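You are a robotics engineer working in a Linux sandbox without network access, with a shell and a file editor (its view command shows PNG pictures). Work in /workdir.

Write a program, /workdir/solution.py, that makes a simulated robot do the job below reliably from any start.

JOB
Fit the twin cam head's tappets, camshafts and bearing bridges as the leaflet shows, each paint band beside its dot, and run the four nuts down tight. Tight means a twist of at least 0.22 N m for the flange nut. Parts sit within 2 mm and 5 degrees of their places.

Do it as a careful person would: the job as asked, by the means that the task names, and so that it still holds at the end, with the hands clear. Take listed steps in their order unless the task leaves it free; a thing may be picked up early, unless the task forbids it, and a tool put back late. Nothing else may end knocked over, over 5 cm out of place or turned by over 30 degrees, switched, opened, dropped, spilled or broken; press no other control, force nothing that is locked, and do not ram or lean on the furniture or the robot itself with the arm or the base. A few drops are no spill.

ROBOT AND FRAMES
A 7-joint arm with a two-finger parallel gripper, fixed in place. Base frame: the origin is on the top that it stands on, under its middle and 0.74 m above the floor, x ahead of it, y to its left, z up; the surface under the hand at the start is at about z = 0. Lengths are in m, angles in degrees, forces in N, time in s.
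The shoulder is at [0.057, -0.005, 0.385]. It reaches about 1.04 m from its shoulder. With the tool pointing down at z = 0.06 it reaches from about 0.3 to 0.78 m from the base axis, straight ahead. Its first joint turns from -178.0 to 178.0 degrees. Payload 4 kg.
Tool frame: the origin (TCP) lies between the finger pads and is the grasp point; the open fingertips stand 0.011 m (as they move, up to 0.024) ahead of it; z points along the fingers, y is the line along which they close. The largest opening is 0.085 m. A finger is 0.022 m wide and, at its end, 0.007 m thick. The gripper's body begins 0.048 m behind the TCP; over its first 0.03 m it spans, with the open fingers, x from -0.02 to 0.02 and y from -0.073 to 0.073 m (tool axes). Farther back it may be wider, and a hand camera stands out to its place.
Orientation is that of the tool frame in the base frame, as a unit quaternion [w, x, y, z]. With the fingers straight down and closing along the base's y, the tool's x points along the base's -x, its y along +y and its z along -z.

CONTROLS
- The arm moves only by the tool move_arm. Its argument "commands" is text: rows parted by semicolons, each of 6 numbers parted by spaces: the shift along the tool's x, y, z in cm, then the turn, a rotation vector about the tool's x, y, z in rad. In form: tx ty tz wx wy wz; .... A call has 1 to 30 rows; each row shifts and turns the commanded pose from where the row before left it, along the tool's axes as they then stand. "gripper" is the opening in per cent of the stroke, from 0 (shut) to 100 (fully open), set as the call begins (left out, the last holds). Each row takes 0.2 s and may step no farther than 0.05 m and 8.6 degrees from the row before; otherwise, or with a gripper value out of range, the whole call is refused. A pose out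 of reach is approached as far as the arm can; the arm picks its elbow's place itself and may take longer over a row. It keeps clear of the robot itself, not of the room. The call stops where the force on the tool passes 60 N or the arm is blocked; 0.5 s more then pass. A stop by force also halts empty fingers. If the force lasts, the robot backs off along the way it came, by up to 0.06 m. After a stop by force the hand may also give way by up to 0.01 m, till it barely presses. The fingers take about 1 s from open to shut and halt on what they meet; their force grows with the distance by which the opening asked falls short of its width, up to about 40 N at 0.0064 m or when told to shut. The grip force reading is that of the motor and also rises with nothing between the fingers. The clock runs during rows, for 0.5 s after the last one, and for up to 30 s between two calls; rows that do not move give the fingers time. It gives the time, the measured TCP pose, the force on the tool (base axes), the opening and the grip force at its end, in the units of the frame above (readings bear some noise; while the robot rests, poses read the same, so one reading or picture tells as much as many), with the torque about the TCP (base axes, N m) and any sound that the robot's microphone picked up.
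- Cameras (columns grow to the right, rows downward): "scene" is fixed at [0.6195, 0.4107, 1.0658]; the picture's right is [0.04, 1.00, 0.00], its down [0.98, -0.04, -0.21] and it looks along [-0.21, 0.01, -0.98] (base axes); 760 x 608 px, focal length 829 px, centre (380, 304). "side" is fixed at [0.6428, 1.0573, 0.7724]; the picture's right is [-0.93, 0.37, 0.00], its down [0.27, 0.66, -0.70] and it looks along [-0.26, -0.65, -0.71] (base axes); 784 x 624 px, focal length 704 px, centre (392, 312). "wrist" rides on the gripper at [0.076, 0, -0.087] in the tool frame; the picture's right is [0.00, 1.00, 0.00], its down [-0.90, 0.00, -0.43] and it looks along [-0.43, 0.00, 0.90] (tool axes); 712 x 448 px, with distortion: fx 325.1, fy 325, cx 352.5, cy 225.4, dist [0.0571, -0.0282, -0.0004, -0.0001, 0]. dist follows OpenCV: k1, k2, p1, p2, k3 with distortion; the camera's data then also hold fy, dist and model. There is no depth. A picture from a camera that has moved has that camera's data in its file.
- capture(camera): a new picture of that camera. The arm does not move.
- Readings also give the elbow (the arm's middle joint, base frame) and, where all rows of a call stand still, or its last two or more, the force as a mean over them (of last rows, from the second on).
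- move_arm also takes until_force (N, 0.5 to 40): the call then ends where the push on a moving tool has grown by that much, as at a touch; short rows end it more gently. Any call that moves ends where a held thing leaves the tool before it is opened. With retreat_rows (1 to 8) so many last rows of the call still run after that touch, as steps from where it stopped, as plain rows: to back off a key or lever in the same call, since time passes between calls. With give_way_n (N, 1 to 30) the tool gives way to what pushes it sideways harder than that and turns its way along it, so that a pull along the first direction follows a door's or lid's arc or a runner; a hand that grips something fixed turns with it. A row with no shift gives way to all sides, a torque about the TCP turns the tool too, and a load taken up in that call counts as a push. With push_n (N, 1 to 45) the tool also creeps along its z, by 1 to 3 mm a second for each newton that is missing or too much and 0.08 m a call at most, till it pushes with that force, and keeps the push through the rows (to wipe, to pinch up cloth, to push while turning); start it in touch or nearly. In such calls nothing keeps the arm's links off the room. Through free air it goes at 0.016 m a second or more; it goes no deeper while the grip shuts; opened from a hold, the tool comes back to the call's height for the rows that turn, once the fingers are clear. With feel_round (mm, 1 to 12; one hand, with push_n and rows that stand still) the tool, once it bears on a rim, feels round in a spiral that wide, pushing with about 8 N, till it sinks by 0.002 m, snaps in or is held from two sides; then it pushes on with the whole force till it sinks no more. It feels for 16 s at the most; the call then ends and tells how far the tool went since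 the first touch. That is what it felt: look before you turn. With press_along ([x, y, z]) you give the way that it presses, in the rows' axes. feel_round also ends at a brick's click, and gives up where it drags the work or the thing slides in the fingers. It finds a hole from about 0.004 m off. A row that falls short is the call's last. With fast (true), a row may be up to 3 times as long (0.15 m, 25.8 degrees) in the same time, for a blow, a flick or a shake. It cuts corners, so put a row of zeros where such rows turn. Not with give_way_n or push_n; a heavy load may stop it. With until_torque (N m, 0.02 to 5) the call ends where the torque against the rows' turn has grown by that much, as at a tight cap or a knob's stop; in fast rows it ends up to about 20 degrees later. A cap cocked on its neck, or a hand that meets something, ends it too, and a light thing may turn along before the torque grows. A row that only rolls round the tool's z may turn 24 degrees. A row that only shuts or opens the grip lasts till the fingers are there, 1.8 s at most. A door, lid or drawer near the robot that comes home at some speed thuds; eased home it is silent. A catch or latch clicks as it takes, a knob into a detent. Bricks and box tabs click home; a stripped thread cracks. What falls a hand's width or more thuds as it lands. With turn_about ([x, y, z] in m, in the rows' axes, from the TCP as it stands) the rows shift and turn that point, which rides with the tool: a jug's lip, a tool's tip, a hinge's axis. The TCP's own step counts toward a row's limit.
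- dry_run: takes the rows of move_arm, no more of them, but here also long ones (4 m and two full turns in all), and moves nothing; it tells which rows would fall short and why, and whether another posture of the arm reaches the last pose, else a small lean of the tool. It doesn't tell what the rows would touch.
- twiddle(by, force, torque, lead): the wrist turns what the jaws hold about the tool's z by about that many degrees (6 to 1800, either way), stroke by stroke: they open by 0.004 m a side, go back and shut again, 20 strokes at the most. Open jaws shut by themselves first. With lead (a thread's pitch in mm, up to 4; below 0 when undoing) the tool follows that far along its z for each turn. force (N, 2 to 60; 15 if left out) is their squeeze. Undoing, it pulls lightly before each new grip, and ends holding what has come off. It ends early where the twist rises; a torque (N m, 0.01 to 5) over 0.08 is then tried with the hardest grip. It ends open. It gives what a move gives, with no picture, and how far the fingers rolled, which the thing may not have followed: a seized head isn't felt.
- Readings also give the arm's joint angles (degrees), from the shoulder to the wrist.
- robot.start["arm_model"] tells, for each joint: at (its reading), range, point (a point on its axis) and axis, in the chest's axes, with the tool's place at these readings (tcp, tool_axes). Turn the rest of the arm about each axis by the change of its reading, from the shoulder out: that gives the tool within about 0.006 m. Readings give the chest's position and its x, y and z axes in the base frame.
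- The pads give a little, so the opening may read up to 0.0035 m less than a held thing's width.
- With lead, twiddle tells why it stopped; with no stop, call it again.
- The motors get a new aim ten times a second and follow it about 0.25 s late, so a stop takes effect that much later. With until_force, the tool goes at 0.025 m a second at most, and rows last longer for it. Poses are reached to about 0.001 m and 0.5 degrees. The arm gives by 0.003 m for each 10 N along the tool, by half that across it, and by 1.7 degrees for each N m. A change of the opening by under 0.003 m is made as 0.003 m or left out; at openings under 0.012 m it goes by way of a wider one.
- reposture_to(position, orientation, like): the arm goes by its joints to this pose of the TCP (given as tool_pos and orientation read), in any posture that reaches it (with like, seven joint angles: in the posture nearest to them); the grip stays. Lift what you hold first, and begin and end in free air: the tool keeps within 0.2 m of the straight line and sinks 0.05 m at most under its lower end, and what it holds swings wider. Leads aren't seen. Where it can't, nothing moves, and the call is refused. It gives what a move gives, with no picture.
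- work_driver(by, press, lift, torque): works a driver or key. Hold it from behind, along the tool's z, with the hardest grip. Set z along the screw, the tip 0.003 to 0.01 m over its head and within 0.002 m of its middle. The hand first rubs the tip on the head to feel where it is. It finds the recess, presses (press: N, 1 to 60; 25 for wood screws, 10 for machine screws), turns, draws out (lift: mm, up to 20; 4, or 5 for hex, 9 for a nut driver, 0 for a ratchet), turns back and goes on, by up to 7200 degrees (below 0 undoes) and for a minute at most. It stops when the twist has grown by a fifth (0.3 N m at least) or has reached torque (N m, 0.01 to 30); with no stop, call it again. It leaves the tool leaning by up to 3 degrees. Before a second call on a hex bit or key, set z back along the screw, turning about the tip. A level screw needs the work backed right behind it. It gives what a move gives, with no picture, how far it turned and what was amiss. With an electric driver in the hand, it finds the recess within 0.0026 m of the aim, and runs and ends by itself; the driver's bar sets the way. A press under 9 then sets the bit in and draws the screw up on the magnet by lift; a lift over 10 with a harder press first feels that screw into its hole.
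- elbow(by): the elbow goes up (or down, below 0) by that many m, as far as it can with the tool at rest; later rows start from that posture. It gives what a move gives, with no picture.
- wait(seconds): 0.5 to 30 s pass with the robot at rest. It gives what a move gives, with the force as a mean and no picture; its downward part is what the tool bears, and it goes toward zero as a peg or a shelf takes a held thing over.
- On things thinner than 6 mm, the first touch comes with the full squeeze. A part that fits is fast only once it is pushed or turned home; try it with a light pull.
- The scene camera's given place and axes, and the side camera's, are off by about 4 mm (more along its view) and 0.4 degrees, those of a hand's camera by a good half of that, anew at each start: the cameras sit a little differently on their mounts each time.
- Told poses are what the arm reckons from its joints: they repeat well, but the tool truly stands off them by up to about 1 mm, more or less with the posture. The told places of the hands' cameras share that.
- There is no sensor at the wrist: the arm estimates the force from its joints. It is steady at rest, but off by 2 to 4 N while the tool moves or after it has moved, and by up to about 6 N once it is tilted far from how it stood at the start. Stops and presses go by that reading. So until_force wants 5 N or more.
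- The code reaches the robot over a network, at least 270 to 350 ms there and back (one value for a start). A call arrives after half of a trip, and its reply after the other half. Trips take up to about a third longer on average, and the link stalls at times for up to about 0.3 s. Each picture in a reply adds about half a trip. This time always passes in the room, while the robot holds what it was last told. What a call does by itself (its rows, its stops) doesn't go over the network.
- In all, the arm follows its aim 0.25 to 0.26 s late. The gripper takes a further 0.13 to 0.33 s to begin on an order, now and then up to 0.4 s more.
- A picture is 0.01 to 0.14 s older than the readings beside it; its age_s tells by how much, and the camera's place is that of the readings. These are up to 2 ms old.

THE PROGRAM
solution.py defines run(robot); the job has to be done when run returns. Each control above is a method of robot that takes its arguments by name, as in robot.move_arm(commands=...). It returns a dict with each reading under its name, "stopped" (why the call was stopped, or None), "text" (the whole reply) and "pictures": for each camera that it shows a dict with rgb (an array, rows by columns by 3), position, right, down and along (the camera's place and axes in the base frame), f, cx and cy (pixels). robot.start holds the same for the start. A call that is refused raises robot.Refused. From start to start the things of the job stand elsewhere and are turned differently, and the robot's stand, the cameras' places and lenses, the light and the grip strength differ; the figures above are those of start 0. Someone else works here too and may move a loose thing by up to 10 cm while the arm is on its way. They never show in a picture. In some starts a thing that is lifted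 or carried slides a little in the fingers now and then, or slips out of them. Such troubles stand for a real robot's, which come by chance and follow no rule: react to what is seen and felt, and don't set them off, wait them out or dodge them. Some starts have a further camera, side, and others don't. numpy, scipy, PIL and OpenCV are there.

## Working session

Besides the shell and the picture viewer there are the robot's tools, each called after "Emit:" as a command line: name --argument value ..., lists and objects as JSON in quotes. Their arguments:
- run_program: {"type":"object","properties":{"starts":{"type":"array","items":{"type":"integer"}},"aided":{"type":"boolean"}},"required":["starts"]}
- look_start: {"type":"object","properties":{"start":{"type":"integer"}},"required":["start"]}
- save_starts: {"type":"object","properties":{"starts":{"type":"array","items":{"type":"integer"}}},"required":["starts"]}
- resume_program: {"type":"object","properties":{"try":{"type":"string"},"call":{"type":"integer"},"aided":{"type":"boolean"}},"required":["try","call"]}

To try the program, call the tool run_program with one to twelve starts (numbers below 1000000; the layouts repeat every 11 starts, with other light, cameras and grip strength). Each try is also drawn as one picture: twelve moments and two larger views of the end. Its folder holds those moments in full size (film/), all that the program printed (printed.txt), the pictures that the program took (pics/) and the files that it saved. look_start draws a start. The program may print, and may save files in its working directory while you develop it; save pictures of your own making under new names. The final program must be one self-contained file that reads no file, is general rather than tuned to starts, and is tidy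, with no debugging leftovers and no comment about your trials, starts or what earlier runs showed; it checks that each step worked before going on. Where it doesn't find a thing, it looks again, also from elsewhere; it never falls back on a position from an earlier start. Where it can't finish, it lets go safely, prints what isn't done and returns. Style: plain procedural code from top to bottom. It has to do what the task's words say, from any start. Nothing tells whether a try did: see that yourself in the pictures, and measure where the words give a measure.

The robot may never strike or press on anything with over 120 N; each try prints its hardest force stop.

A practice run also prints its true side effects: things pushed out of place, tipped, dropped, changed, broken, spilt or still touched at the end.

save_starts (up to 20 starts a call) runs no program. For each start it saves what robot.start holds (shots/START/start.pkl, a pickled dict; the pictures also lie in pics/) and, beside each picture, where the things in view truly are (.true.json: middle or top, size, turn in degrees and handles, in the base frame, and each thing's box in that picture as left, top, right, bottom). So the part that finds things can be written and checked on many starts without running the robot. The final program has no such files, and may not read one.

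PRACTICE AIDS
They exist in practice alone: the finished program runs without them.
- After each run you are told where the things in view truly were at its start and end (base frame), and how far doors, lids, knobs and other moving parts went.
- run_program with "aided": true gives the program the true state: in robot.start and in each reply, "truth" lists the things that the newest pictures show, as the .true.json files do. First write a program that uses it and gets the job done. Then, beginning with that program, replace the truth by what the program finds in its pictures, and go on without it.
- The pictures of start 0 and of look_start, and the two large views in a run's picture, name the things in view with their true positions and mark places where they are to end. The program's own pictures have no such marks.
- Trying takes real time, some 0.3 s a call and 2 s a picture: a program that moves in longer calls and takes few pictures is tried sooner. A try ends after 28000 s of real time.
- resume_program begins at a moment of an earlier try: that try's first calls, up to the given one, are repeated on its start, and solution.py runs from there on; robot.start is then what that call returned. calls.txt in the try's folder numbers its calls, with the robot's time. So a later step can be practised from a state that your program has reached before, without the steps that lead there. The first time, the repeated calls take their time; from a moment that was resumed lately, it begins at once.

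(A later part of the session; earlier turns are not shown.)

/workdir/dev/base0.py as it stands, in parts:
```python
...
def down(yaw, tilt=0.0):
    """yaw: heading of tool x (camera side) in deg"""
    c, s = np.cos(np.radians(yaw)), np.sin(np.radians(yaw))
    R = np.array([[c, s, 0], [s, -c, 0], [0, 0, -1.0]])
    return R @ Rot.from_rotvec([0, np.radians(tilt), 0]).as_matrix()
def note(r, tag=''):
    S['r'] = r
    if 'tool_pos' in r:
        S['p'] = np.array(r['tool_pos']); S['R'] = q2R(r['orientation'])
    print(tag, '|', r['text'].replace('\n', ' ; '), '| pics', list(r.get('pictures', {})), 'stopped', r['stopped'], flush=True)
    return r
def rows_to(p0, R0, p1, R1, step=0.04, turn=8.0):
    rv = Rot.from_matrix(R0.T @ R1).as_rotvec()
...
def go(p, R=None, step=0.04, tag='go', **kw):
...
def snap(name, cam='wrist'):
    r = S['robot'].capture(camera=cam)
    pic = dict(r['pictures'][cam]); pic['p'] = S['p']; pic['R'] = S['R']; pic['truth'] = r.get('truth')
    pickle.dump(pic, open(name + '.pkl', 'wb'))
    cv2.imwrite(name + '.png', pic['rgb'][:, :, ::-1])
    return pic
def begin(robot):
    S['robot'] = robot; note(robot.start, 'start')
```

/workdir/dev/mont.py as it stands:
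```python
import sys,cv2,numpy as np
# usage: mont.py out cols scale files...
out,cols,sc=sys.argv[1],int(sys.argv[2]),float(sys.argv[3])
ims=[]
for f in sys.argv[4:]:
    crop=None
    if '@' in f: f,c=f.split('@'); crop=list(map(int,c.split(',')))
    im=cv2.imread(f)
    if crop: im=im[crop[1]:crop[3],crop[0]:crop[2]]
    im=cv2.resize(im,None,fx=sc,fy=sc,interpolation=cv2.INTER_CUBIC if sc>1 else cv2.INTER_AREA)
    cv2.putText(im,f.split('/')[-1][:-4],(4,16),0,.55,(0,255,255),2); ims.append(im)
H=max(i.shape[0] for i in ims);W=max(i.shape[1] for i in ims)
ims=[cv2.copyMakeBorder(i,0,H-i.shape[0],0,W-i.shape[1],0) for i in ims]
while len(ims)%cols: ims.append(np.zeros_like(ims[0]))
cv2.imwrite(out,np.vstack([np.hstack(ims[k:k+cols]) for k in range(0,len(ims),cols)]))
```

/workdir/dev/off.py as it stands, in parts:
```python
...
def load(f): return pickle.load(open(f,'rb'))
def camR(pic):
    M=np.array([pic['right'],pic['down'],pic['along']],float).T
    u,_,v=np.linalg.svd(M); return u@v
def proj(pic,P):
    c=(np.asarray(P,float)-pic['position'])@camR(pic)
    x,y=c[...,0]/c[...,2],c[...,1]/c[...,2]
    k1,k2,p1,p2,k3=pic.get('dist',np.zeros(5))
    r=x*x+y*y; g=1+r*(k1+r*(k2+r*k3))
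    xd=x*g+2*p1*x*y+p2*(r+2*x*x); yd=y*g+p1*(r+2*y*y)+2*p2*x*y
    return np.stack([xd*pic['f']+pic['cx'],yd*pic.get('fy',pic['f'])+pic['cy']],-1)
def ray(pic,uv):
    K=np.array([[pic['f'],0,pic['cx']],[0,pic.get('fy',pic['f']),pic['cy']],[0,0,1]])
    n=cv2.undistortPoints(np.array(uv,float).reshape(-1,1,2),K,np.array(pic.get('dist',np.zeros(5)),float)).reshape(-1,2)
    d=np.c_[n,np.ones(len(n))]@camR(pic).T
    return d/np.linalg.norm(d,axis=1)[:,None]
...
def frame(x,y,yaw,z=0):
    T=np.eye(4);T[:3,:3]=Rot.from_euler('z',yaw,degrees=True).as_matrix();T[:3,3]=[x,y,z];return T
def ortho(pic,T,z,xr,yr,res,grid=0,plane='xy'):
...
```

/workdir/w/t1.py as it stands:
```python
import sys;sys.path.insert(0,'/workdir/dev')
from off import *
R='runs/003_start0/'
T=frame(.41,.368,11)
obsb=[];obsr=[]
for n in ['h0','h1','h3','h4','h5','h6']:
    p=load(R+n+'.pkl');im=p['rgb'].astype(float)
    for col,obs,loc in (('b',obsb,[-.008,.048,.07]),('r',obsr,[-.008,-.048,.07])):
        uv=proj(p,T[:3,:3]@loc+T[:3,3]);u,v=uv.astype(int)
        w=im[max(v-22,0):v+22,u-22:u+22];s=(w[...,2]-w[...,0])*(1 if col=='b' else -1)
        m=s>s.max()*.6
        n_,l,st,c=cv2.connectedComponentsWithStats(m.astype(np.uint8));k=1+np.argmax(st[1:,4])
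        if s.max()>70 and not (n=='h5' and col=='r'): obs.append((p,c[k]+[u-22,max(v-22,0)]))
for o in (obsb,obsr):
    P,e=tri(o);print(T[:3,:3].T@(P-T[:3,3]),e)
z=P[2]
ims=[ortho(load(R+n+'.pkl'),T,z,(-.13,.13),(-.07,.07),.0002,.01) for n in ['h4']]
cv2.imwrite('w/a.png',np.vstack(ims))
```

View /workdir/w/a.png

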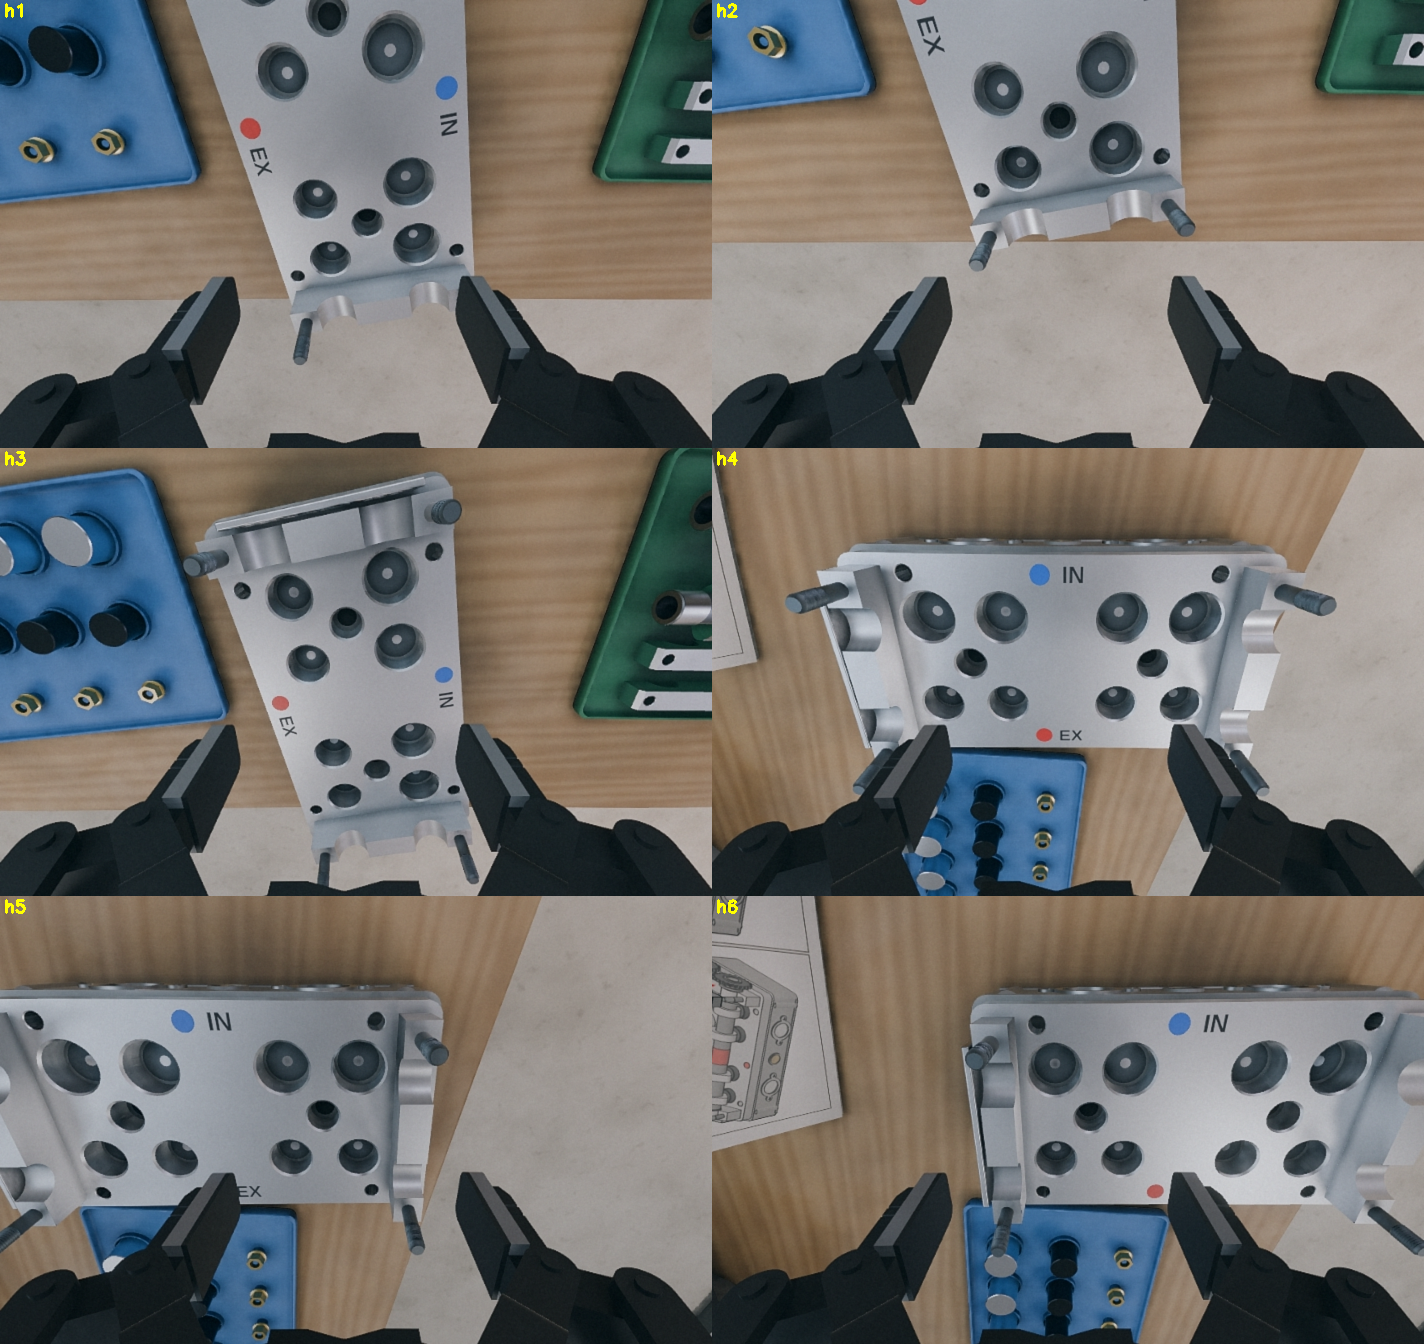

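```bash
cd /workdir; sed -i "s/^        m=s>s.max()\*.6/        if s.max()<70: continue\n        m=s>s.max()*.6/" w/t1.py; python3 w/t1.py
```

```text
[-0.0108  0.0484  0.059 ] [array([ 0.7, -3.9]), array([ 1.1, -4.6]), array([ 0.1, -0.9]), array([4.4, 0.7]), array([2.5, 0.7]), array([4. , 2.1])]
[-0.0106 -0.0548  0.0576] [array([-0.1, -3.6]), array([-1.4, -3.9]), array([-0.9, -1.8]), array([4. , 0.1]), array([5.2, 0.9])]
```

```bash
cd /workdir; cat >> w/t1.py <<'EOF'
def fix(p,d):
    q=dict(p);C=camR(p);q['position']=p['position']+C@d[:3];C=C@Rot.from_rotvec(d[3:]).as_matrix();q['right'],q['down'],q['along']=C.T;return q
def res(x):
    r=[proj(fix(p,x[:6]),x[6+3*k:9+3*k])-uv for k,o in enumerate((obsb,obsr)) for p,uv in o]
    return np.r_[np.concatenate(r)/.3,x[:3]/.003,x[3:6]/.005]
s=least_squares(res,np.r_[np.zeros(6),P,P],x_scale=.001)
print(s.x[:6],[T[:3,:3].T@(s.x[6+3*k:9+3*k]-T[:3,3]) for k in (0,1)],s.fun.round(1))
ims=[ortho(fix(load(R+n+'.pkl'),s.x[:6]),T,s.x[8],(-.13,.13),(-.07,.07),.0002,.01) for n in ['h4']]
cv2.imwrite('w/a.png',np.vstack(ims))
EOF
python3 w/t1.py
```

```text
[-0.0108  0.0484  0.059 ] [array([ 0.7, -3.9]), array([ 1.1, -4.6]), array([ 0.1, -0.9]), array([4.4, 0.7]), array([2.5, 0.7]), array([4. , 2.1])]
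[-0.0106 -0.0548  0.0576] [array([-0.1, -3.6]), array([-1.4, -3.9]), array([-0.9, -1.8]), array([4. , 0.1]), array([5.2, 0.9])]
[ 0.0018 -0.0013 -0.0009  0.0059  0.0016  0.0051] [array([-0.0105,  0.0513,  0.057 ]), array([-0.0112, -0.0524,  0.0562])] [ 0.3  0.2  0.9  0.2  0.7  3.3  2.5 -1.  -0.3  0.5 -4.9  0.8 -0.4 -1.3 -1.3 -1.8 -0.3  0.3  1.1 -0.8  2.6 -0.7  0.6 -0.4 -0.3  1.2  0.3  1. ]
```

View /workdir/w/a.png

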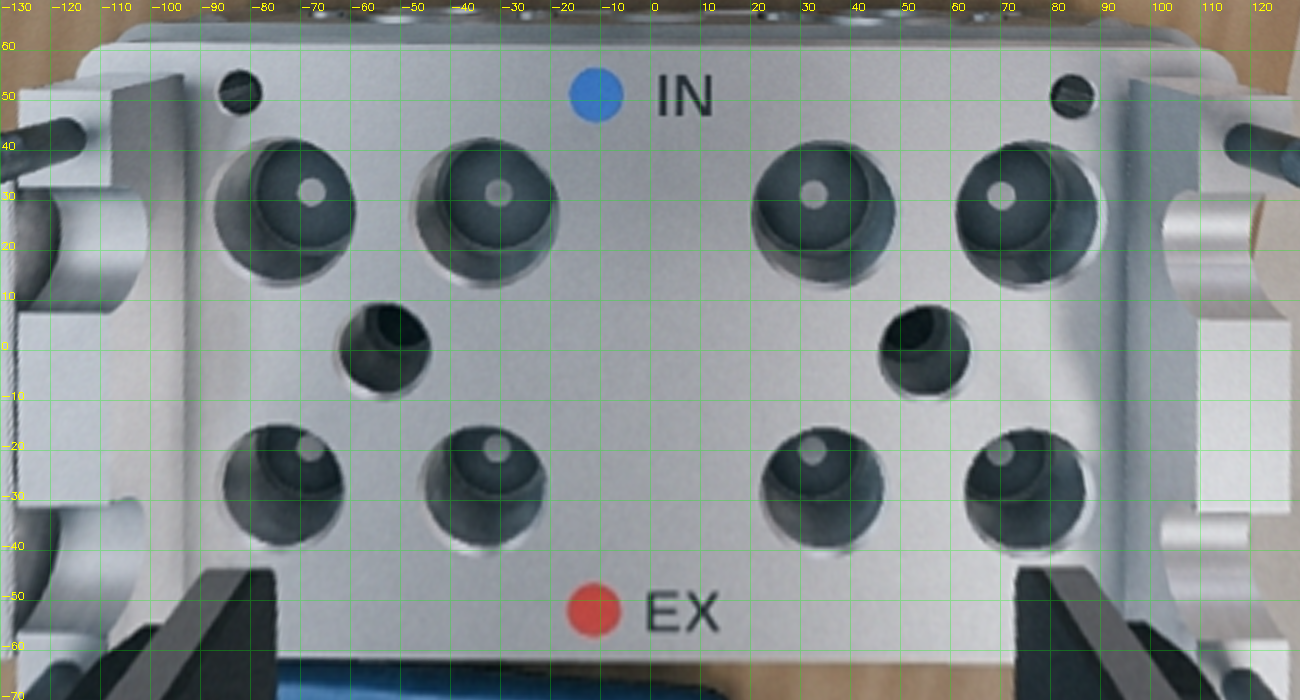

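```bash
cd /workdir; python3 - <<'EOF'
s=open('dev/base0.py').read()
s=s.replace("""    print(tag, '|', r['text'].replace('\\n', ' ; '), '| pics', list(r.get('pictures', {})), 'stopped', r['stopped'], flush=True)
""","""    skip = ('chest', 'elbow', 'orientation', 'joints allow')
    print(tag, '|', ' ; '.join(l for l in r['text'].split('\\n') if not l.startswith(skip)).replace('wrist_force','F').replace('gripper_force','gf').replace('joint angles','q').replace('tool_pos','p').replace('finger_gap','gap'), flush=True)
""")
open('dev/base0.py','w').write(s)
EOF
cat > dev/e2.py <<'EOF'
def run(robot):
    begin(robot)
    H = Rot.from_euler('z', 11, degrees=True).as_matrix(); hc = np.array([0.41, 0.368, 0])
    W = lambda x, y, z: hc + H @ [x, y, z]
    go(W(0, -.02, .25), down(180))
    k = 0
    for yaw in (191, 146, 101, 56, 11, -34, -79, -124):
        R = down(yaw); p = W(0, 0, .16) - R[:, 0] * .02
        go(p, R); snap('c%d' % k); k += 1
    R = down(-79); p = W(0, 0, .16)
    go(p, R)
    for i in range(3): go(p, R, tag='corr')
    note(robot.move_arm(commands='0 0 0 0 0 0'), 'zero')
    note(robot.move_arm(commands='0 0 0 0 0 0'), 'zero')
    for i in range(4): note(robot.move_arm(commands='0.03 0 0 0 0 0'), 'x+.3')
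    for g in (70, 45, 33, 15, 0):
        note(robot.move_arm(commands='0 0 0 0 0 0', gripper=g), 'grip%d' % g); snap('f%d' % g)
        R = down(11); 
    for g in (0, 15, 33, 45):
        go(W(0, 0, .16), down(11), gripper=g)
        go(W(0, 0, .09), down(11))
        go(W(0, 0, .07), down(11), until_force=5, step=.004, tag='touch%d' % g)
        note(robot.wait(seconds=.5), 'w')
    go(W(0, 0, .2), down(11), gripper=100)
    go(W(.02, 0, .17), down(191 - 360 + 60)); 
    go(W(0, -.09, .17), down(-79, -40)); snap('s0')
    go(W(.1, -.09, .15), down(-79, -40)); snap('s1')
    go(W(.1, -.0, .2), down(-79))
    go(W(.14, .0, .17), down(11, -40)); snap('s2')
    go(W(-.02, .0, .16), down(11, -40)); snap('s3')
    go(W(0, .0, .25), down(11))
EOF
cat dev/base0.py dev/e2.py > solution.py; python3 -c "
exec(open('dev/base0.py').read())
print(down(0,-40))"
```

```text
[[ 0.766   0.     -0.6428]
 [ 0.     -1.      0.    ]
 [-0.6428  0.     -0.766 ]]
```

```bash
cd /workdir; python3 - <<'EOF'
s=open('dev/e2.py').read()
a=s.index("    go(W(.14, .0, .17), down(11, -40))")
s=s[:a]+"""    go(W(.0, .0, .2), down(11)); go(W(.0, .0, .2), down(101)); go(W(.0, .0, .2), down(191))
    go(W(.06, .0, .16), down(191, -35)); snap('s2')
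    go(W(0, .0, .25), down(191))
    go(W(0, .0, .25), down(101))
    go(W(-.02, .0, .25), down(11))
    go(W(-.06, .0, .16), down(11, -35)); snap('s3')
    go(W(0, .0, .25), down(11))
    go([.36, .55, .2], down(0))
    go([.36, .60, .10], down(0)); snap('g2')
    go([.36, .60, .08], down(0, -20)); snap('g3')
    go([.36, .55, .2], down(0))
"""
open('dev/e2.py','w').write(s)
EOF
cat dev/base0.py dev/e2.py > solution.py
```

```text
(no output)
```

Emit:
run_program --starts '[0]'

```text
start 0: the program ran to its end; ended at 117 s after 77 calls; force stops 0; side effects: none; picture: runs/004_start0/film.png
truly, at the start (base frame, m): twin cam head middle [0.41, 0.368, 0.058], turned 11.0 degrees; inlet tappet middle [0.333, 0.043, 0.017], turned 96.0 degrees; inlet tappet middle [0.327, 0.092, 0.017], turned 96.0 degrees; inlet tappet middle [0.322, 0.142, 0.017], turned 96.0 degrees; inlet tappet middle [0.316, 0.192, 0.017], turned 96.0 degrees; inlet camshaft middle [0.302, 0.682, 0.032], turned 89.0 degrees; exhaust tappet middle [0.387, 0.049, 0.017], turned 96.0 degrees; exhaust tappet middle [0.382, 0.098, 0.017], turned 96.0 degrees; exhaust tappet middle [0.376, 0.148, 0.017], turned 96.0 degrees; exhaust tappet middle [0.371, 0.198, 0.017], turned 96.0 degrees; exhaust camshaft middle [0.358, 0.681, 0.032], turned 89.0 degrees; bearing bridge middle [0.397, 0.635, 0.014], turned -1.0 degrees; bearing bridge middle [0.431, 0.634, 0.014], turned -1.0 degrees; flange nut middle [0.442, 0.055, 0.015], turned 96.0 degrees; flange nut middle [0.437, 0.104, 0.015], turned 96.0 degrees; flange nut middle [0.431, 0.154, 0.015], turned 96.0 degrees
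truly, at the end (base frame, m): twin cam head middle [0.41, 0.368, 0.058], turned 11.0 degrees; inlet tappet middle [0.333, 0.043, 0.017], turned 96.0 degrees; inlet tappet middle [0.327, 0.092, 0.017], turned 96.0 degrees; inlet tappet middle [0.322, 0.142, 0.017], turned 96.0 degrees; inlet tappet middle [0.316, 0.192, 0.017], turned 96.0 degrees; inlet camshaft middle [0.302, 0.682, 0.032], turned 89.0 degrees; exhaust tappet middle [0.387, 0.049, 0.017], turned 96.0 degrees; exhaust tappet middle [0.382, 0.098, 0.017], turned 96.0 degrees; exhaust tappet middle [0.376, 0.148, 0.017], turned 96.0 degrees; exhaust tappet middle [0.371, 0.198, 0.017], turned 96.0 degrees; exhaust camshaft middle [0.358, 0.681, 0.032], turned 89.0 degrees; bearing bridge middle [0.397, 0.635, 0.014], turned -1.0 degrees; bearing bridge middle [0.431, 0.634, 0.014], turned -1.0 degrees; flange nut middle [0.442, 0.055, 0.015], turned 96.0 degrees; flange nut middle [0.437, 0.104, 0.015], turned 96.0 degrees; flange nut middle [0.431, 0.154, 0.015], turned 96.0 degrees
-2.2] ; torque: [-0.26, 0.15, -0.08] ; gap: 0.0852 ; gf: 0.1 ; q: [14.0, 56.4, -62.4, 88.9, 52.5, 68.1, 104.4]
    err mm [-0.3  0.   0.1] deg [ 0.0921  0.2392 -0.2501]
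go | clock: 94.0 ; p: [0.469, 0.3799, 0.1598] ; F: [0.7, 0.1, 0.8] ; torque: [0.17, 0.17, 0.04] ; gap: 0.0852 ; gf: 0.0 ; q: [30.2, 50.1, -39.0, 110.9, 99.0, 50.6, 53.5]
    err mm [ 0.1024  0.4515 -0.2   ] deg [0.3883 0.0796 0.1734]
go | clock: 96.5 ; p: [0.4102, 0.3671, 0.2496] ; F: [0.7, 1.0, -2.0] ; torque: [-0.18, 0.09, 0.01] ; gap: 0.0852 ; gf: 0.0 ; q: [13.2, 51.9, -64.5, 86.4, 48.6, 72.4, 107.2]
    err mm [ 0.2 -0.9 -0.4] deg [ 0.0439 -0.4563 -0.2501]
go | clock: 99.8 ; p: [0.4095, 0.368, 0.2496] ; F: [2.1, 1.9, -0.6] ; torque: [-0.27, 0.32, -0.01] ; gap: 0.0852 ; gf: 0.0 ; q: [21.5, 43.2, -43.6, 85.9, 31.4, 64.0, 29.4]
    err mm [-0.5  0.  -0.4] deg [ 0.3381 -0.1302  0.127 ]
go | clock: 103.0 ; p: [0.3898, 0.3648, 0.2503] ; F: [0.0, 1.0, -1.8] ; torque: [-0.08, -0.05, -0.05] ; gap: 0.0852 ; gf: 0.0 ; q: [34.3, 35.2, -21.0, 90.6, 14.0, 56.5, -48.2]
    err mm [-0.5675  0.6162  0.3   ] deg [ 0.4563  0.0439 -0.2501]
go | clock: 105.0 ; p: [0.3515, 0.3563, 0.1594] ; F: [2.0, 0.5, -2.2] ; torque: [-0.02, 0.28, 0.01] ; gap: 0.0852 ; gf: 0.1 ; q: [28.3, 61.4, -24.8, 68.5, 2.2, 82.4, -36.5]
    err mm [ 0.3976 -0.2515 -0.6   ] deg [-0.153   0.0134 -0.0262]
go | clock: 107.4 ; p: [0.4108, 0.3673, 0.2501] ; F: [0.4, 0.6, -1.4] ; torque: [-0.06, -0.04, 0.05] ; gap: 0.0852 ; gf: 0.1 ; q: [34.4, 37.0, -19.3, 86.7, 13.4, 58.6, -46.2]
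    err mm [ 0.8 -0.7  0.1] deg [ 0.1251 -0.1031  0.0922]
go | clock: 110.0 ; p: [0.3606, 0.5489, 0.1996] ; F: [1.3, 2.1, -2.9] ; torque: [-0.27, 0.19, 0.09] ; gap: 0.0852 ; gf: 0.0 ; q: [54.8, 54.5, -14.9, 59.9, 13.2, 67.1, -68.9]
    err mm [ 0.6 -1.1 -0.4] deg [0.     0.     0.1146]
go | clock: 111.5 ; p: [0.3608, 0.6001, 0.0997] ; F: [1.0, 0.6, -3.4] ; torque: [-0.03, 0.06, -0.02] ; gap: 0.0852 ; gf: 0.1 ; q: [58.9, 68.3, -12.9, 47.9, 13.3, 65.0, -69.5]
    err mm [ 0.8  0.1 -0.3] deg [-0.1146  0.      0.1146]
go | clock: 113.5 ; p: [0.3598, 0.6011, 0.0813] ; F: [1.3, 0.3, -1.4] ; torque: [0.02, 0.2, 0.1] ; gap: 0.0852 ; gf: 0.2 ; q: [53.3, 84.2, -20.8, 17.9, 4.1, 89.6, -57.8]
    err mm [-0.2  1.1  1.3] deg [-0.1327  0.077  -0.0929]
go | clock: 116.6 ; p: [0.3586, 0.5493, 0.1978] ; F: [2.1, 1.0, -0.8] ; torque: [-0.06, 0.26, -0.02] ; gap: 0.0852 ; gf: 0.1 ; q: [54.7, 54.6, -15.5, 60.2, 13.8, 66.7, -69.4]
    err mm [-1.4 -0.7 -2.2] deg [0.     0.1146 0.1146]
```

```bash
cd /workdir/runs/004_start0; sed -n 2,75p printed.txt | sed 's/torque: \[[^]]*\] ; //; s/clock: //' | cut -c1-220; cd /workdir; R=runs/004_start0; python3 dev/mont.py w/a.png 2 1 $R/{s0,s1,s2,s3,g2,g3}.png
```

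```text
go | 2.5 ; p: [0.4137, 0.3489, 0.2495] ; F: [1.3, -0.4, -0.6] ; gap: 0.0852 ; gf: 0.0 ; q: [14.2, 45.9, -54.4, 88.5, 39.7, 66.4, 103.3]
    err mm [-0.1162  0.5325 -0.5   ] deg [-0.     -0.1146 -0.    ]
go | 4.0 ; p: [0.4299, 0.3715, 0.1601] ; F: [0.6, 2.1, -1.4] ; gap: 0.0852 ; gf: 0.0 ; q: [18.0, 56.3, -50.7, 87.1, 47.7, 60.3, 110.1]
    err mm [ 0.2675 -0.3162  0.1   ] deg [ 0.0811  0.3533 -0.022 ]
go | 6.5 ; p: [0.4267, 0.3568, 0.1607] ; F: [0.2, 0.2, -2.0] ; gap: 0.0852 ; gf: 0.0 ; q: [20.2, 51.2, -41.8, 90.6, 39.9, 53.8, 70.4]
    err mm [ 0.1192 -0.0161  0.7   ] deg [-0.2192  0.067   0.0791]
go | 9.2 ; p: [0.4141, 0.3481, 0.16] ; F: [0.7, 0.6, -0.8] ; gap: 0.0852 ; gf: 0.0 ; q: [26.2, 46.2, -30.1, 94.1, 29.7, 47.8, 31.7]
    err mm [ 0.2838 -0.2675 -0.    ] deg [-0.3071 -0.1924  0.127 ]
go | 11.8 ; p: [0.3986, 0.3516, 0.1597] ; F: [0.5, -0.4, -1.3] ; gap: 0.0852 ; gf: 0.1 ; q: [34.5, 43.0, -18.3, 95.9, 17.9, 44.2, -5.2]
    err mm [-0.2161  0.1808 -0.3   ] deg [ 0.0064 -0.2562  0.0505]
go | 14.3 ; p: [0.3903, 0.3645, 0.1603] ; F: [0.5, -0.1, -0.4] ; gap: 0.0852 ; gf: 0.0 ; q: [43.4, 41.6, -6.3, 95.9, 5.5, 42.5, -40.9]
    err mm [-0.0675  0.3162  0.3   ] deg [ 0.4673 -0.0701 -0.2501]
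go | 17.1 ; p: [0.3939, 0.3791, 0.1601] ; F: [-0.4, -0.9, -1.4] ; gap: 0.0852 ; gf: 0.0 ; q: [53.0, 42.7, 6.9, 93.1, -6.2, 44.6, -77.4]
    err mm [ 0.4808 -0.0839  0.1   ] deg [-0.1522  0.2863 -0.0305]
go | 19.7 ; p: [0.4056, 0.3873, 0.1596] ; F: [2.1, 0.5, -0.9] ; gap: 0.0852 ; gf: 0.0 ; q: [58.7, 44.6, 17.5, 90.5, -16.6, 47.4, -114.1]
    err mm [-0.5838 -0.3325 -0.4   ] deg [0.1613 0.0155 0.4497]
go | 22.4 ; p: [0.4214, 0.3849, 0.1605] ; F: [-0.3, 0.3, -2.0] ; gap: 0.0852 ; gf: 0.1 ; q: [63.5, 47.2, 29.0, 88.7, -27.4, 51.3, -148.4]
    err mm [0.2161 0.3192 0.5   ] deg [-0.2024 -0.1076 -0.4618]
go | 25.0 ; p: [0.4106, 0.3675, 0.1601] ; F: [0.3, 1.3, -0.4] ; gap: 0.0852 ; gf: 0.2 ; q: [56.8, 43.6, 17.5, 92.7, -16.9, 46.4, -111.1]
    err mm [ 0.6 -0.5  0.1] deg [-0.2343 -0.104  -0.1228]
corr | 26.0 ; p: [0.4092, 0.3688, 0.1601] ; F: [0.7, 1.3, -0.3] ; gap: 0.0852 ; gf: 0.1 ; q: [57.5, 43.5, 17.8, 93.1, -16.7, 45.9, -111.7]
    err mm [-0.8  0.8  0.1] deg [0.2342 0.1039 0.127 ]
corr | 27.1 ; p: [0.4104, 0.3679, 0.1593] ; F: [1.2, 1.2, -0.3] ; gap: 0.0852 ; gf: 0.0 ; q: [56.9, 43.7, 17.5, 92.7, -16.9, 46.3, -111.2]
    err mm [ 0.4 -0.1 -0.7] deg [-0.2342 -0.1039  0.127 ]
corr | 28.1 ; p: [0.4093, 0.3676, 0.1601] ; F: [0.4, 1.6, -0.3] ; gap: 0.0852 ; gf: 0.0 ; q: [57.5, 43.4, 17.8, 93.3, -16.7, 45.8, -111.6]
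    err mm [-0.7 -0.4  0.1] deg [0.2342 0.1039 0.127 ]
zero | 29.2 ; p: [0.4095, 0.3676, 0.1602] ; F: [0.4, 1.7, -0.3] ; mean force: [0.39, 1.65, -0.35] ; gap: 0.0852 ; gf: 0.0 ; q: [57.4, 43.4, 17.8, 93.2, -16.7, 45.8, -111.6]
zero | 30.3 ; p: [0.4095, 0.3676, 0.1602] ; F: [0.4, 1.6, -0.4] ; mean force: [0.39, 1.64, -0.35] ; gap: 0.0852 ; gf: 0.0 ; q: [57.4, 43.4, 17.8, 93.2, -16.7, 45.8, -111.6]
x+.3 | 31.3 ; p: [0.4095, 0.3676, 0.1602] ; F: [0.4, 1.6, -0.4] ; gap: 0.0852 ; gf: 0.1 ; q: [57.4, 43.4, 17.8, 93.2, -16.7, 45.8, -111.6]
x+.3 | 32.4 ; p: [0.4095, 0.3676, 0.1602] ; F: [0.4, 1.7, -0.4] ; gap: 0.0852 ; gf: 0.1 ; q: [57.4, 43.4, 17.8, 93.2, -16.7, 45.8, -111.6]
x+.3 | 33.5 ; p: [0.4102, 0.3666, 0.1602] ; F: [0.1, 2.9, 0.8] ; gap: 0.0852 ; gf: 0.0 ; q: [57.2, 43.4, 17.8, 93.3, -16.7, 45.8, -111.4]
x+.3 | 34.5 ; p: [0.4101, 0.3667, 0.1602] ; F: [0.1, 2.8, 0.9] ; gap: 0.0852 ; gf: 0.1 ; q: [57.3, 43.4, 17.8, 93.3, -16.7, 45.8, -111.4]
grip70 | 36.2 ; p: [0.4101, 0.3667, 0.1602] ; F: [0.1, 2.8, 0.9] ; mean force: [0.1, 2.83, 0.88] ; gap: 0.0592 ; gf: 0.1 ; q: [57.3, 43.4, 17.8, 93.3, -16.7, 45.8, -111.4]
grip45 | 38.2 ; p: [0.4101, 0.3667, 0.1601] ; F: [0.1, 2.9, 0.8] ; mean force: [0.09, 2.85, 0.86] ; gap: 0.0384 ; gf: 0.1 ; q: [57.3, 43.4, 17.8, 93.3, -16.7, 45.8, -111.4]
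grip33 | 40.2 ; p: [0.4101, 0.3667, 0.1601] ; F: [0.1, 2.8, 0.8] ; mean force: [0.09, 2.83, 0.83] ; gap: 0.0283 ; gf: 0.0 ; q: [57.3, 43.4, 17.8, 93.3, -16.7, 45.8, -111.4]
grip15 | 42.4 ; p: [0.4101, 0.3667, 0.1601] ; F: [0.1, 2.8, 0.8] ; mean force: [0.06, 2.83, 0.81] ; gap: 0.0123 ; gf: 0.0 ; q: [57.3, 43.4, 17.8, 93.3, -16.7, 45.8, -111.4]
grip0 | 44.4 ; p: [0.4101, 0.3667, 0.1601] ; F: [0.1, 2.8, 0.7] ; mean force: [0.06, 2.82, 0.8] ; gap: 0.0 ; gf: 29.6 ; q: [57.3, 43.4, 17.8, 93.3, -16.7, 45.8, -111.4]
go | 48.2 ; p: [0.4102, 0.3677, 0.1601] ; F: [0.4, 0.6, -1.4] ; gap: 0.0 ; gf: 29.7 ; q: [42.7, 43.3, -6.1, 91.9, 6.2, 45.3, -40.3]
    err mm [ 0.2 -0.3  0.1] deg [-0.3423 -0.033  -0.2501]
go | 49.5 ; p: [0.409, 0.3688, 0.0909] ; F: [1.6, 2.1, -1.5] ; gap: 0.0 ; gf: 29.7 ; q: [43.1, 50.5, -5.2, 93.4, 6.5, 36.7, -40.6]
    err mm [-1.   0.8  0.9] deg [-0.0921 -0.2392 -0.136 ]
touch0 | 51.0 ; p: [0.4101, 0.369, 0.0858] ; F: [1.2, 1.4, -1.3] ; gap: 0.0 ; gf: 29.7 ; q: [43.1, 51.1, -5.1, 93.3, 6.5, 36.2, -40.6] ; stopped in row 3: the force on the tool changed by as much as was asked; the comman
    err mm [ 0.1  1.  15.8] deg [-0.0921 -0.2392 -0.136 ]
w | 52.4 ; p: [0.4101, 0.3692, 0.0858] ; F: [1.3, 1.5, -1.2] ; mean force: [1.28, 1.41, -1.12] ; gap: 0.0 ; gf: 29.6 ; q: [43.1, 51.1, -5.1, 93.3, 6.5, 36.2, -40.6]
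go | 54.1 ; p: [0.4095, 0.3666, 0.1601] ; F: [1.0, 1.5, -1.5] ; gap: 0.0127 ; gf: 0.1 ; q: [42.4, 43.0, -6.0, 92.7, 5.6, 44.4, -39.9]
    err mm [-0.5 -1.4  0.1] deg [0.3314 0.1471 0.0922]
go | 55.4 ; p: [0.41, 0.3689, 0.0902] ; F: [2.0, 0.7, -1.0] ; gap: 0.0127 ; gf: 0.0 ; q: [43.6, 50.5, -4.7, 93.5, 6.3, 36.3, -40.7]
    err mm [0.  0.9 0.2] deg [-0.1251  0.1031 -0.022 ]
touch15 | 56.9 ; p: [0.4102, 0.3683, 0.0863] ; F: [-0.5, 0.8, -0.1] ; gap: 0.0127 ; gf: 0.1 ; q: [43.6, 50.9, -4.6, 93.7, 6.3, 35.7, -40.7] ; stopped in row 3: the force on the tool changed by as much as was asked; the c
    err mm [ 0.2  0.3 16.3] deg [-0.1251  0.1031  0.0922]
w | 58.2 ; p: [0.4102, 0.3684, 0.0863] ; F: [-0.3, 1.0, -0.7] ; mean force: [-0.31, 1.0, -0.63] ; gap: 0.0127 ; gf: 0.1 ; q: [43.6, 50.9, -4.6, 93.7, 6.3, 35.7, -40.7]
go | 59.5 ; p: [0.4101, 0.367, 0.1604] ; F: [0.1, 0.5, -1.0] ; gap: 0.0279 ; gf: 0.0 ; q: [42.9, 43.0, -5.4, 92.5, 5.4, 44.6, -39.9]
    err mm [ 0.1 -1.   0.4] deg [-0.022   0.228   0.2171]
go | 60.8 ; p: [0.409, 0.3687, 0.09] ; F: [1.0, 1.5, -0.9] ; gap: 0.0279 ; gf: 0.1 ; q: [43.4, 50.6, -4.7, 93.3, 5.7, 36.6, -40.1]
    err mm [-1.   0.7 -0. ] deg [ 0.033  -0.3424  0.0922]
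touch33 | 62.4 ; p: [0.4102, 0.3686, 0.0857] ; F: [0.7, -0.6, -0.9] ; gap: 0.0279 ; gf: 0.0 ; q: [43.3, 51.1, -4.7, 93.3, 5.9, 36.2, -39.6] ; stopped in row 4: the force on the tool changed by as much as was asked; the c
    err mm [ 0.2  0.6 15.7] deg [ 0.033  -0.3422 -0.3642]
w | 63.8 ; p: [0.4102, 0.3687, 0.0857] ; F: [0.9, -0.5, -1.1] ; mean force: [0.9, -0.57, -1.1] ; gap: 0.0279 ; gf: 0.2 ; q: [43.3, 51.1, -4.7, 93.3, 5.9, 36.1, -39.6]
go | 65.0 ; p: [0.4099, 0.368, 0.1607] ; F: [0.3, 1.8, -1.8] ; gap: 0.038 ; gf: 0.1 ; q: [43.3, 43.0, -5.0, 92.5, 5.1, 44.6, -39.7]
    err mm [-0.1  0.   0.7] deg [-0.033   0.3424  0.0922]
go | 66.3 ; p: [0.409, 0.368, 0.0893] ; F: [0.9, 1.3, -1.2] ; gap: 0.038 ; gf: 0.0 ; q: [43.9, 50.5, -4.1, 93.8, 5.5, 35.9, -40.1]
    err mm [-1.   0.  -0.7] deg [0.     0.     0.0922]
touch45 | 67.8 ; p: [0.4092, 0.368, 0.0847] ; F: [1.7, 1.2, -1.3] ; gap: 0.038 ; gf: 0.1 ; q: [43.7, 51.0, -4.2, 93.9, 5.4, 35.4, -39.9] ; stopped in row 4: the force on the tool changed by as much as was asked; the comm
    err mm [-0.8  0.  14.7] deg [ 0.125  -0.103   0.2171]
w | 69.2 ; p: [0.4092, 0.368, 0.0847] ; F: [1.7, 1.2, -1.6] ; mean force: [1.63, 1.28, -1.66] ; gap: 0.038 ; gf: 0.2 ; q: [43.7, 50.9, -4.2, 93.9, 5.4, 35.4, -39.9]
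go | 71.2 ; p: [0.4104, 0.3682, 0.1998] ; F: [0.8, 1.4, -1.9] ; gap: 0.0852 ; gf: 0.1 ; q: [43.1, 39.6, -5.3, 90.3, 4.5, 50.3, -38.6]
    err mm [ 0.4  0.2 -0.2] deg [-0.1251  0.1031 -0.3642]
go | 75.2 ; p: [0.4299, 0.3713, 0.1691] ; F: [0.5, 0.7, -1.3] ; gap: 0.0852 ; gf: 0.1 ; q: [60.7, 45.6, 26.7, 89.0, -24.3, 51.4, -134.8]
    err mm [ 0.2675 -0.5162 -0.9   ] deg [-0.0666  0.0933  0.2178]
go | 77.5 ; p: [0.4268, 0.2798, 0.1703] ; F: [-0.8, 1.3, -2.0] ; gap: 0.0852 ; gf: 0.1 ; q: [-12.6, 49.7, -36.1, 112.2, -31.3, 26.7, -62.8]
    err mm [-0.3728  0.1464  0.3   ] deg [-0.1804 -0.2195 -0.1665]
go | 79.7 ; p: [0.5254, 0.2991, 0.15] ; F: [-1.5, 1.5, -1.9] ; gap: 0.0852 ; gf: 0.0 ; q: [-4.7, 56.3, -27.8, 91.5, -27.7, 38.8, -68.3]
    err mm [ 0.0645  0.3655 -0.    ] deg [-0.2322  0.2019  0.0405]
go | 82.2 ; p: [0.5082, 0.387, 0.1996] ; F: [1.4, 0.3, -0.3] ; gap: 0.0852 ; gf: 0.1 ; q: [42.7, 48.8, 4.2, 70.3, -3.7, 61.0, -117.5]
```

View /workdir/w/a.png

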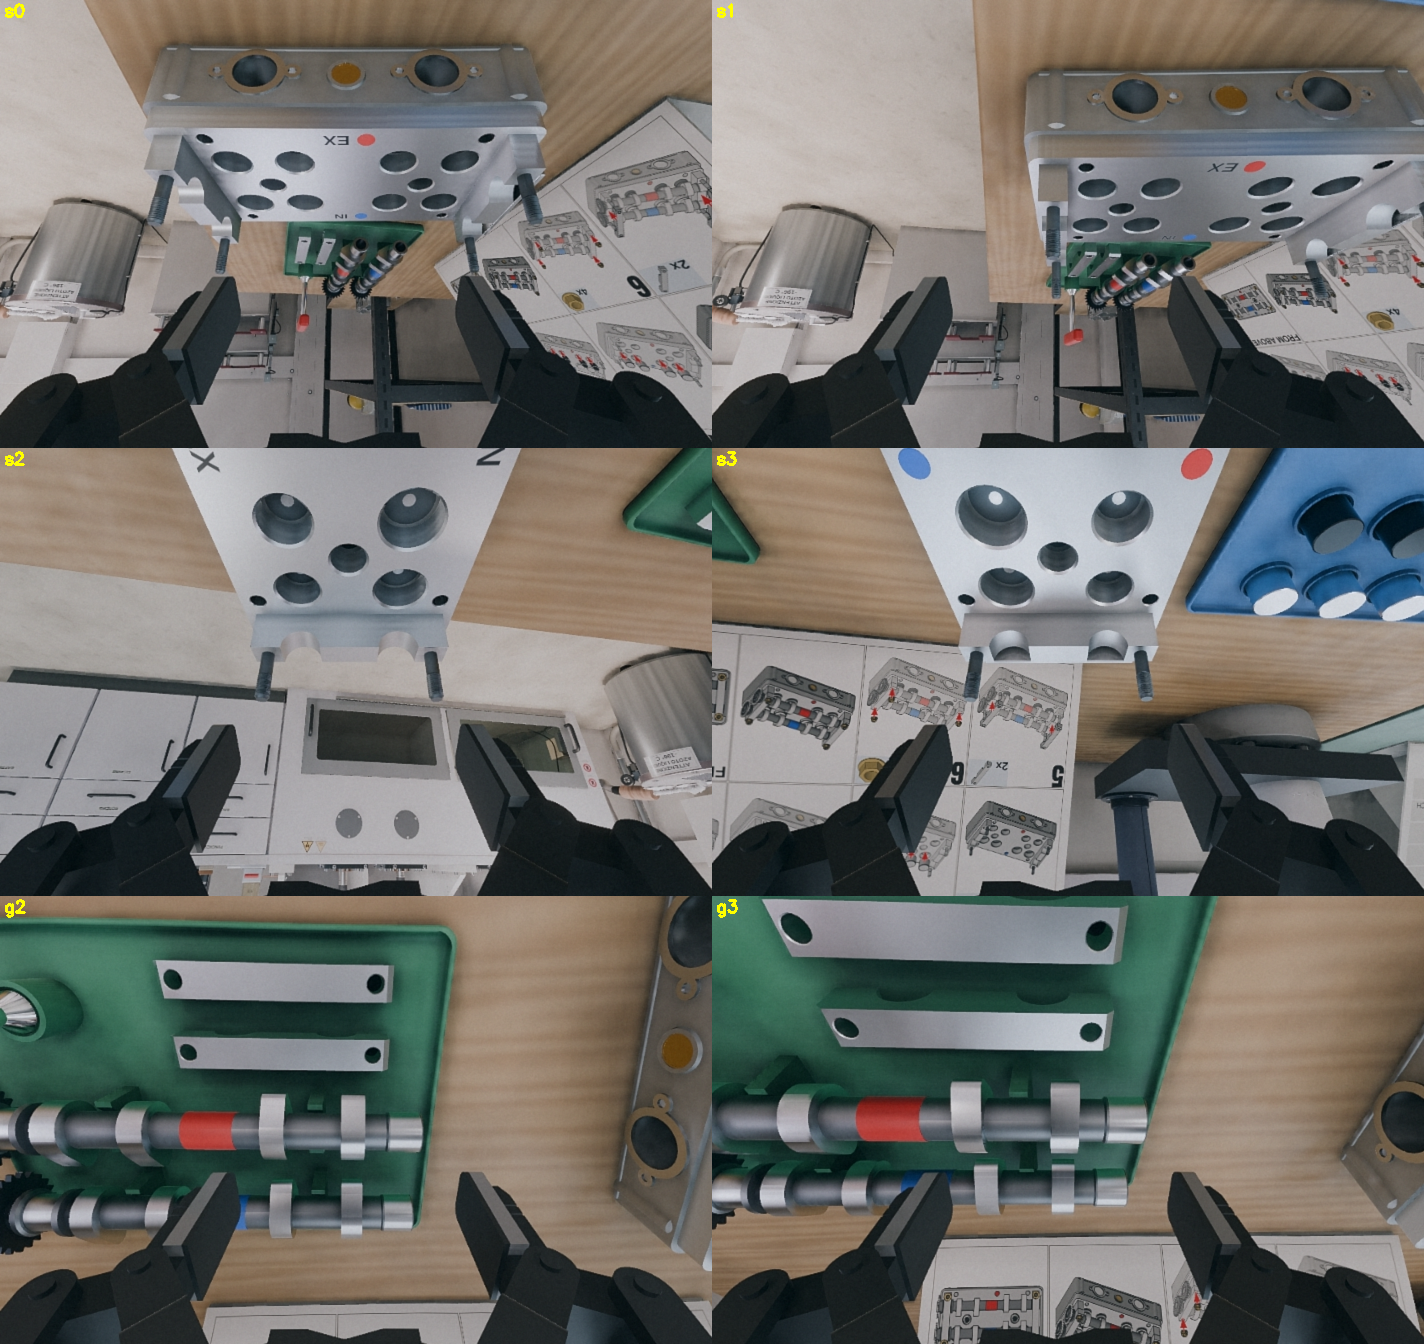

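```bash
cd /workdir; grep touch0 runs/004_start0/printed.txt | cut -c180-; cat >> dev/off.py <<'EOF'
def fix(p,d):
    q=dict(p);C=camR(p);q['position']=p['position']+C@d[:3];C=C@Rot.from_rotvec(d[3:]).as_matrix();q['right'],q['down'],q['along']=C.T;return q
def sample(img,uv):
    sh=uv.shape[:-1];m=uv.reshape(-1,sh[-1],2).astype(np.float32)
    return cv2.remap(img,m[...,0],m[...,1],cv2.INTER_LINEAR,borderMode=cv2.BORDER_CONSTANT,borderValue=np.nan).reshape(sh)
def circ_edges(pic,img,c,r,span,n=32,minstep=12):
    a=np.arange(n)*2*np.pi/n;d=np.stack([np.cos(a),np.sin(a),0*a],-1)
    t=np.linspace(-span,span,41)
    uv=proj(pic,c+d[:,None]*(r+t)[None,:,None]);v=sample(img,uv)
    from scipy.ndimage import gaussian_filter1d
    g=gaussian_filter1d(v,2,axis=1,order=1,mode='nearest');ok=np.isfinite(g).all(1);g=np.nan_to_num(g)
    k=np.clip(g.argmax(1),1,39);i=np.arange(n);a0,a1,a2=g[i,k-1],g[i,k],g[i,k+1]
    s=k+.5*(a0-a2)/np.minimum(a0-2*a1+a2,-1e-6)
    ok&=(k>1)&(k<39)&(v[:,-8:].mean(1)-v[:,:8].mean(1)>minstep)
    return proj(pic,c+d*(r+(s-20)/20*span)[:,None])[ok]
def onplane(pic,uv,z):
    d=ray(pic,uv);return pic['position']+d*((z-pic['position'][2])/d[:,2])[:,None]
EOF
cat > w/t2.py <<'EOF'
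import sys;sys.path.insert(0,'/workdir/dev')
from off import *
pics=[load('runs/004_start0/%s.pkl'%n) for n in ['c%d'%i for i in range(8)]+['s0','s1','s2','s3']]+[load('runs/003_start0/h%d.pkl'%i) for i in range(7)]
T=frame(.41,.368,11)
C=[(x,.0275,.0145,'g') for x in(-.075,-.034,.034,.075)]+[(x,-.0275,.0125,'g') for x in(-.075,-.034,.034,.075)]+[(x,0,.009,'g') for x in(-.0545,.0545)]+[(x,y,.0045,'g') for x in(-.0835,.0835) for y in (-.0515,.0515)]+[(-.0105,.052,.0055,'b'),(-.0105,-.052,.0055,'r')]
X=np.array([c[:3] for c in C]);z=.057;he=np.array([0.0018,-0.0013,-0.0009,0.0059,0.0016,0.0051]);N=len(pics);dp=np.zeros((N,6))
for it,span in enumerate((.003,.002,.0015,.0015)):
    obs=[]
    for i,p in enumerate(pics):
        q=fix(p,he+dp[i]);f=p['rgb'].astype(np.float32);im={'g':f.mean(2),'b':f[...,0]-f[...,2],'r':f[...,2]-f[...,0]}
        for k,c in enumerate(C):
            uv=circ_edges(q,im[c[3]],T[:3,:3]@[X[k,0],X[k,1],z]+T[:3,3],X[k,2],span)
            if len(uv)>24: obs.append((i,k,ray(p,uv)@camR(p)))
    def res(x):
        he=x[:6];z=x[6];X=x[7:7+48].reshape(16,3);dp=x[55:].reshape(N,6);out=[]
        Q=[fix(p,he+dp[i]) for i,p in enumerate(pics)];CR=[np.array([q['right'],q['down'],q['along']]) for q in Q]
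        for i,k,d in obs:
            d=d@CR[i];o=Q[i]['position'];t=(z-o[2])/d[:,2];P=(o+d*t[:,None]-T[:3,3])@T[:3,:3]
            e=(np.hypot(*(P[:,:2]-X[k,:2]).T)-X[k,2])/t*325/.5
            out.append(e/(1+(e/1.5)**2)**.25*.4)
        return np.r_[np.concatenate(out),he[:3]/.003,he[3:]/.005,dp[:,:3].ravel()/.0005,dp[:,3:].ravel()/.002]
    s=least_squares(res,np.r_[he,z,X.ravel(),dp.ravel()],x_scale=.001,max_nfev=8)
    he=s.x[:6];z=s.x[6];X=s.x[7:55].reshape(16,3);dp=s.x[55:].reshape(N,6)
    print(len(obs),s.cost,he*1000,z)
print((X*1000).round(2));print((dp*1000).round(1))
pickle.dump((he,z,X,dp),open('w/ba.pkl','wb'))
EOF
time python3 w/t2.py
```

```text
ed in row 3: the force on the tool changed by as much as was asked; the commanded pose now lies on the row's line, as far along as the tool got
249 716.6600004897913 [ 1.9508 -0.0163 -5.1817  4.5697  1.6697  4.4661] 0.059630172765388324
259 778.9255773813045 [ 1.926  -0.0333 -5.1466  4.4221  1.8412  4.202 ] 0.0597187992128457
259 736.2897441779804 [ 1.914  -0.0773 -5.105   4.2826  1.96    3.9948] 0.05969425385582643
259 737.053120985861 [ 1.9198 -0.0581 -5.1245  4.296   1.8953  4.1519] 0.059725749546738725
[[-73.89  27.79  14.23]
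 [-33.29  27.5   14.21]
 [ 35.02  27.36  14.26]
 [ 75.92  27.07  14.26]
 [-74.24 -27.77  12.21]
 [-33.53 -28.    12.19]
 [ 34.79 -28.34  12.23]
 [ 75.72 -28.59  12.19]
 [-53.71  -0.19   9.04]
 [ 55.38  -0.6    9.04]
 [-83.24 -51.99   4.37]
 [-82.84  51.83   4.39]
 [ 84.62 -52.71   4.36]
 [ 85.07  51.25   4.37]
 [-10.95  51.72   5.36]
 [-11.32 -52.38   5.32]]
[[ 0.1 -0.1 -0.2 -0.1 -0.1  0.2]
 [-0.   0.1 -0.1  0.   0.1  0.3]
 [ 0.   0.1 -0.   0.7  0.1 -0.1]
 [ 0.1 -0.  -0.1  0.6 -0.3  0.1]
 [-0.3 -0.   0.1 -0.2  0.4 -1. ]
 [-0.2  0.1  0.   0.7  0.3 -0.6]
 [ 0.1  0.1 -0.1  1.2  0.2  0.3]
 [ 0.4  0.   0.   0.5  0.   0.8]
 [-0.  -0.2  0.  -2.6  0.7  0.8]
 [ 0.  -0.4 -0.1 -2.5  0.3 -0.3]
 [-0.1  0.1  0.5 -0.  -0.4  0.4]
 [-0.1 -0.2  0.1  0.6  0.   0.1]
 [ 0.  -0.1 -0.2  0.5 -0.   0.2]
 [ 0.  -0.1 -0.1  0.2 -0.2  0.2]
 [-0.1 -0.1 -0.4  0.4 -0.4 -0.1]
 [-0.1  0.3  0.3  0.3  0.1 -0.4]
 [-0.1  0.  -0.1  0.3 -0.3 -0. ]
 [-0.2  0.2 -0.1 -0.5 -0.2  1. ]
 [ 0.3  0.1  0.3  0.6  0.1 -1.2]]
real	0m32.014s
user	0m38.410s
sys	0m0.303s
```

```bash
cd /workdir; cat > w/t3.py <<'EOF'
import sys;sys.path.insert(0,'/workdir/dev')
from off import *
he,z,X,dp=load('w/ba.pkl')
names=['c%d'%i for i in range(8)]+['s0','s1','s2','s3']
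P={n:fix(load('runs/004_start0/%s.pkl'%n),he+dp[i]) for i,n in enumerate(names)}
P.update({'h%d'%i:fix(load('runs/003_start0/h%d.pkl'%i),he+dp[12+i]) for i in range(7)})
for n in ['g2','g3']: P[n]=fix(load('runs/004_start0/%s.pkl'%n),he)
for n in ['g0','g1','b0','b1','b2']: P[n]=fix(load('runs/003_start0/%s.pkl'%n),he)
T=frame(.41,.368,11)@frame(.00085,-.0004,-.25)
if __name__=='__main__':
    a=ortho(P['s2'],T,.096,(-.065,.065),(.05,.125),.0002,.005,'yz')
    b=ortho(P['s3'],T,-.096,(-.065,.065),(.05,.125),.0002,.005,'yz')
    c=ortho(P['s0'],T,-.048,(-.13,.13),(.05,.125),.0002,.005,'xz')
    d=ortho(P['h3'],T,.080,(-.13,-.08),(-.065,.065),.0002,.005)
    e=ortho(P['h5'],T,.080,(.08,.13),(-.065,.065),.0002,.005)
    d=np.rot90(d);e=np.rot90(e)
    cv2.imwrite('w/a.png',np.vstack([np.hstack([a,b])[:,:1300],c[:,:1300],np.hstack([d,e])[:,:1300]]))
EOF
python3 w/t3.py
```

```text
(no output)
```

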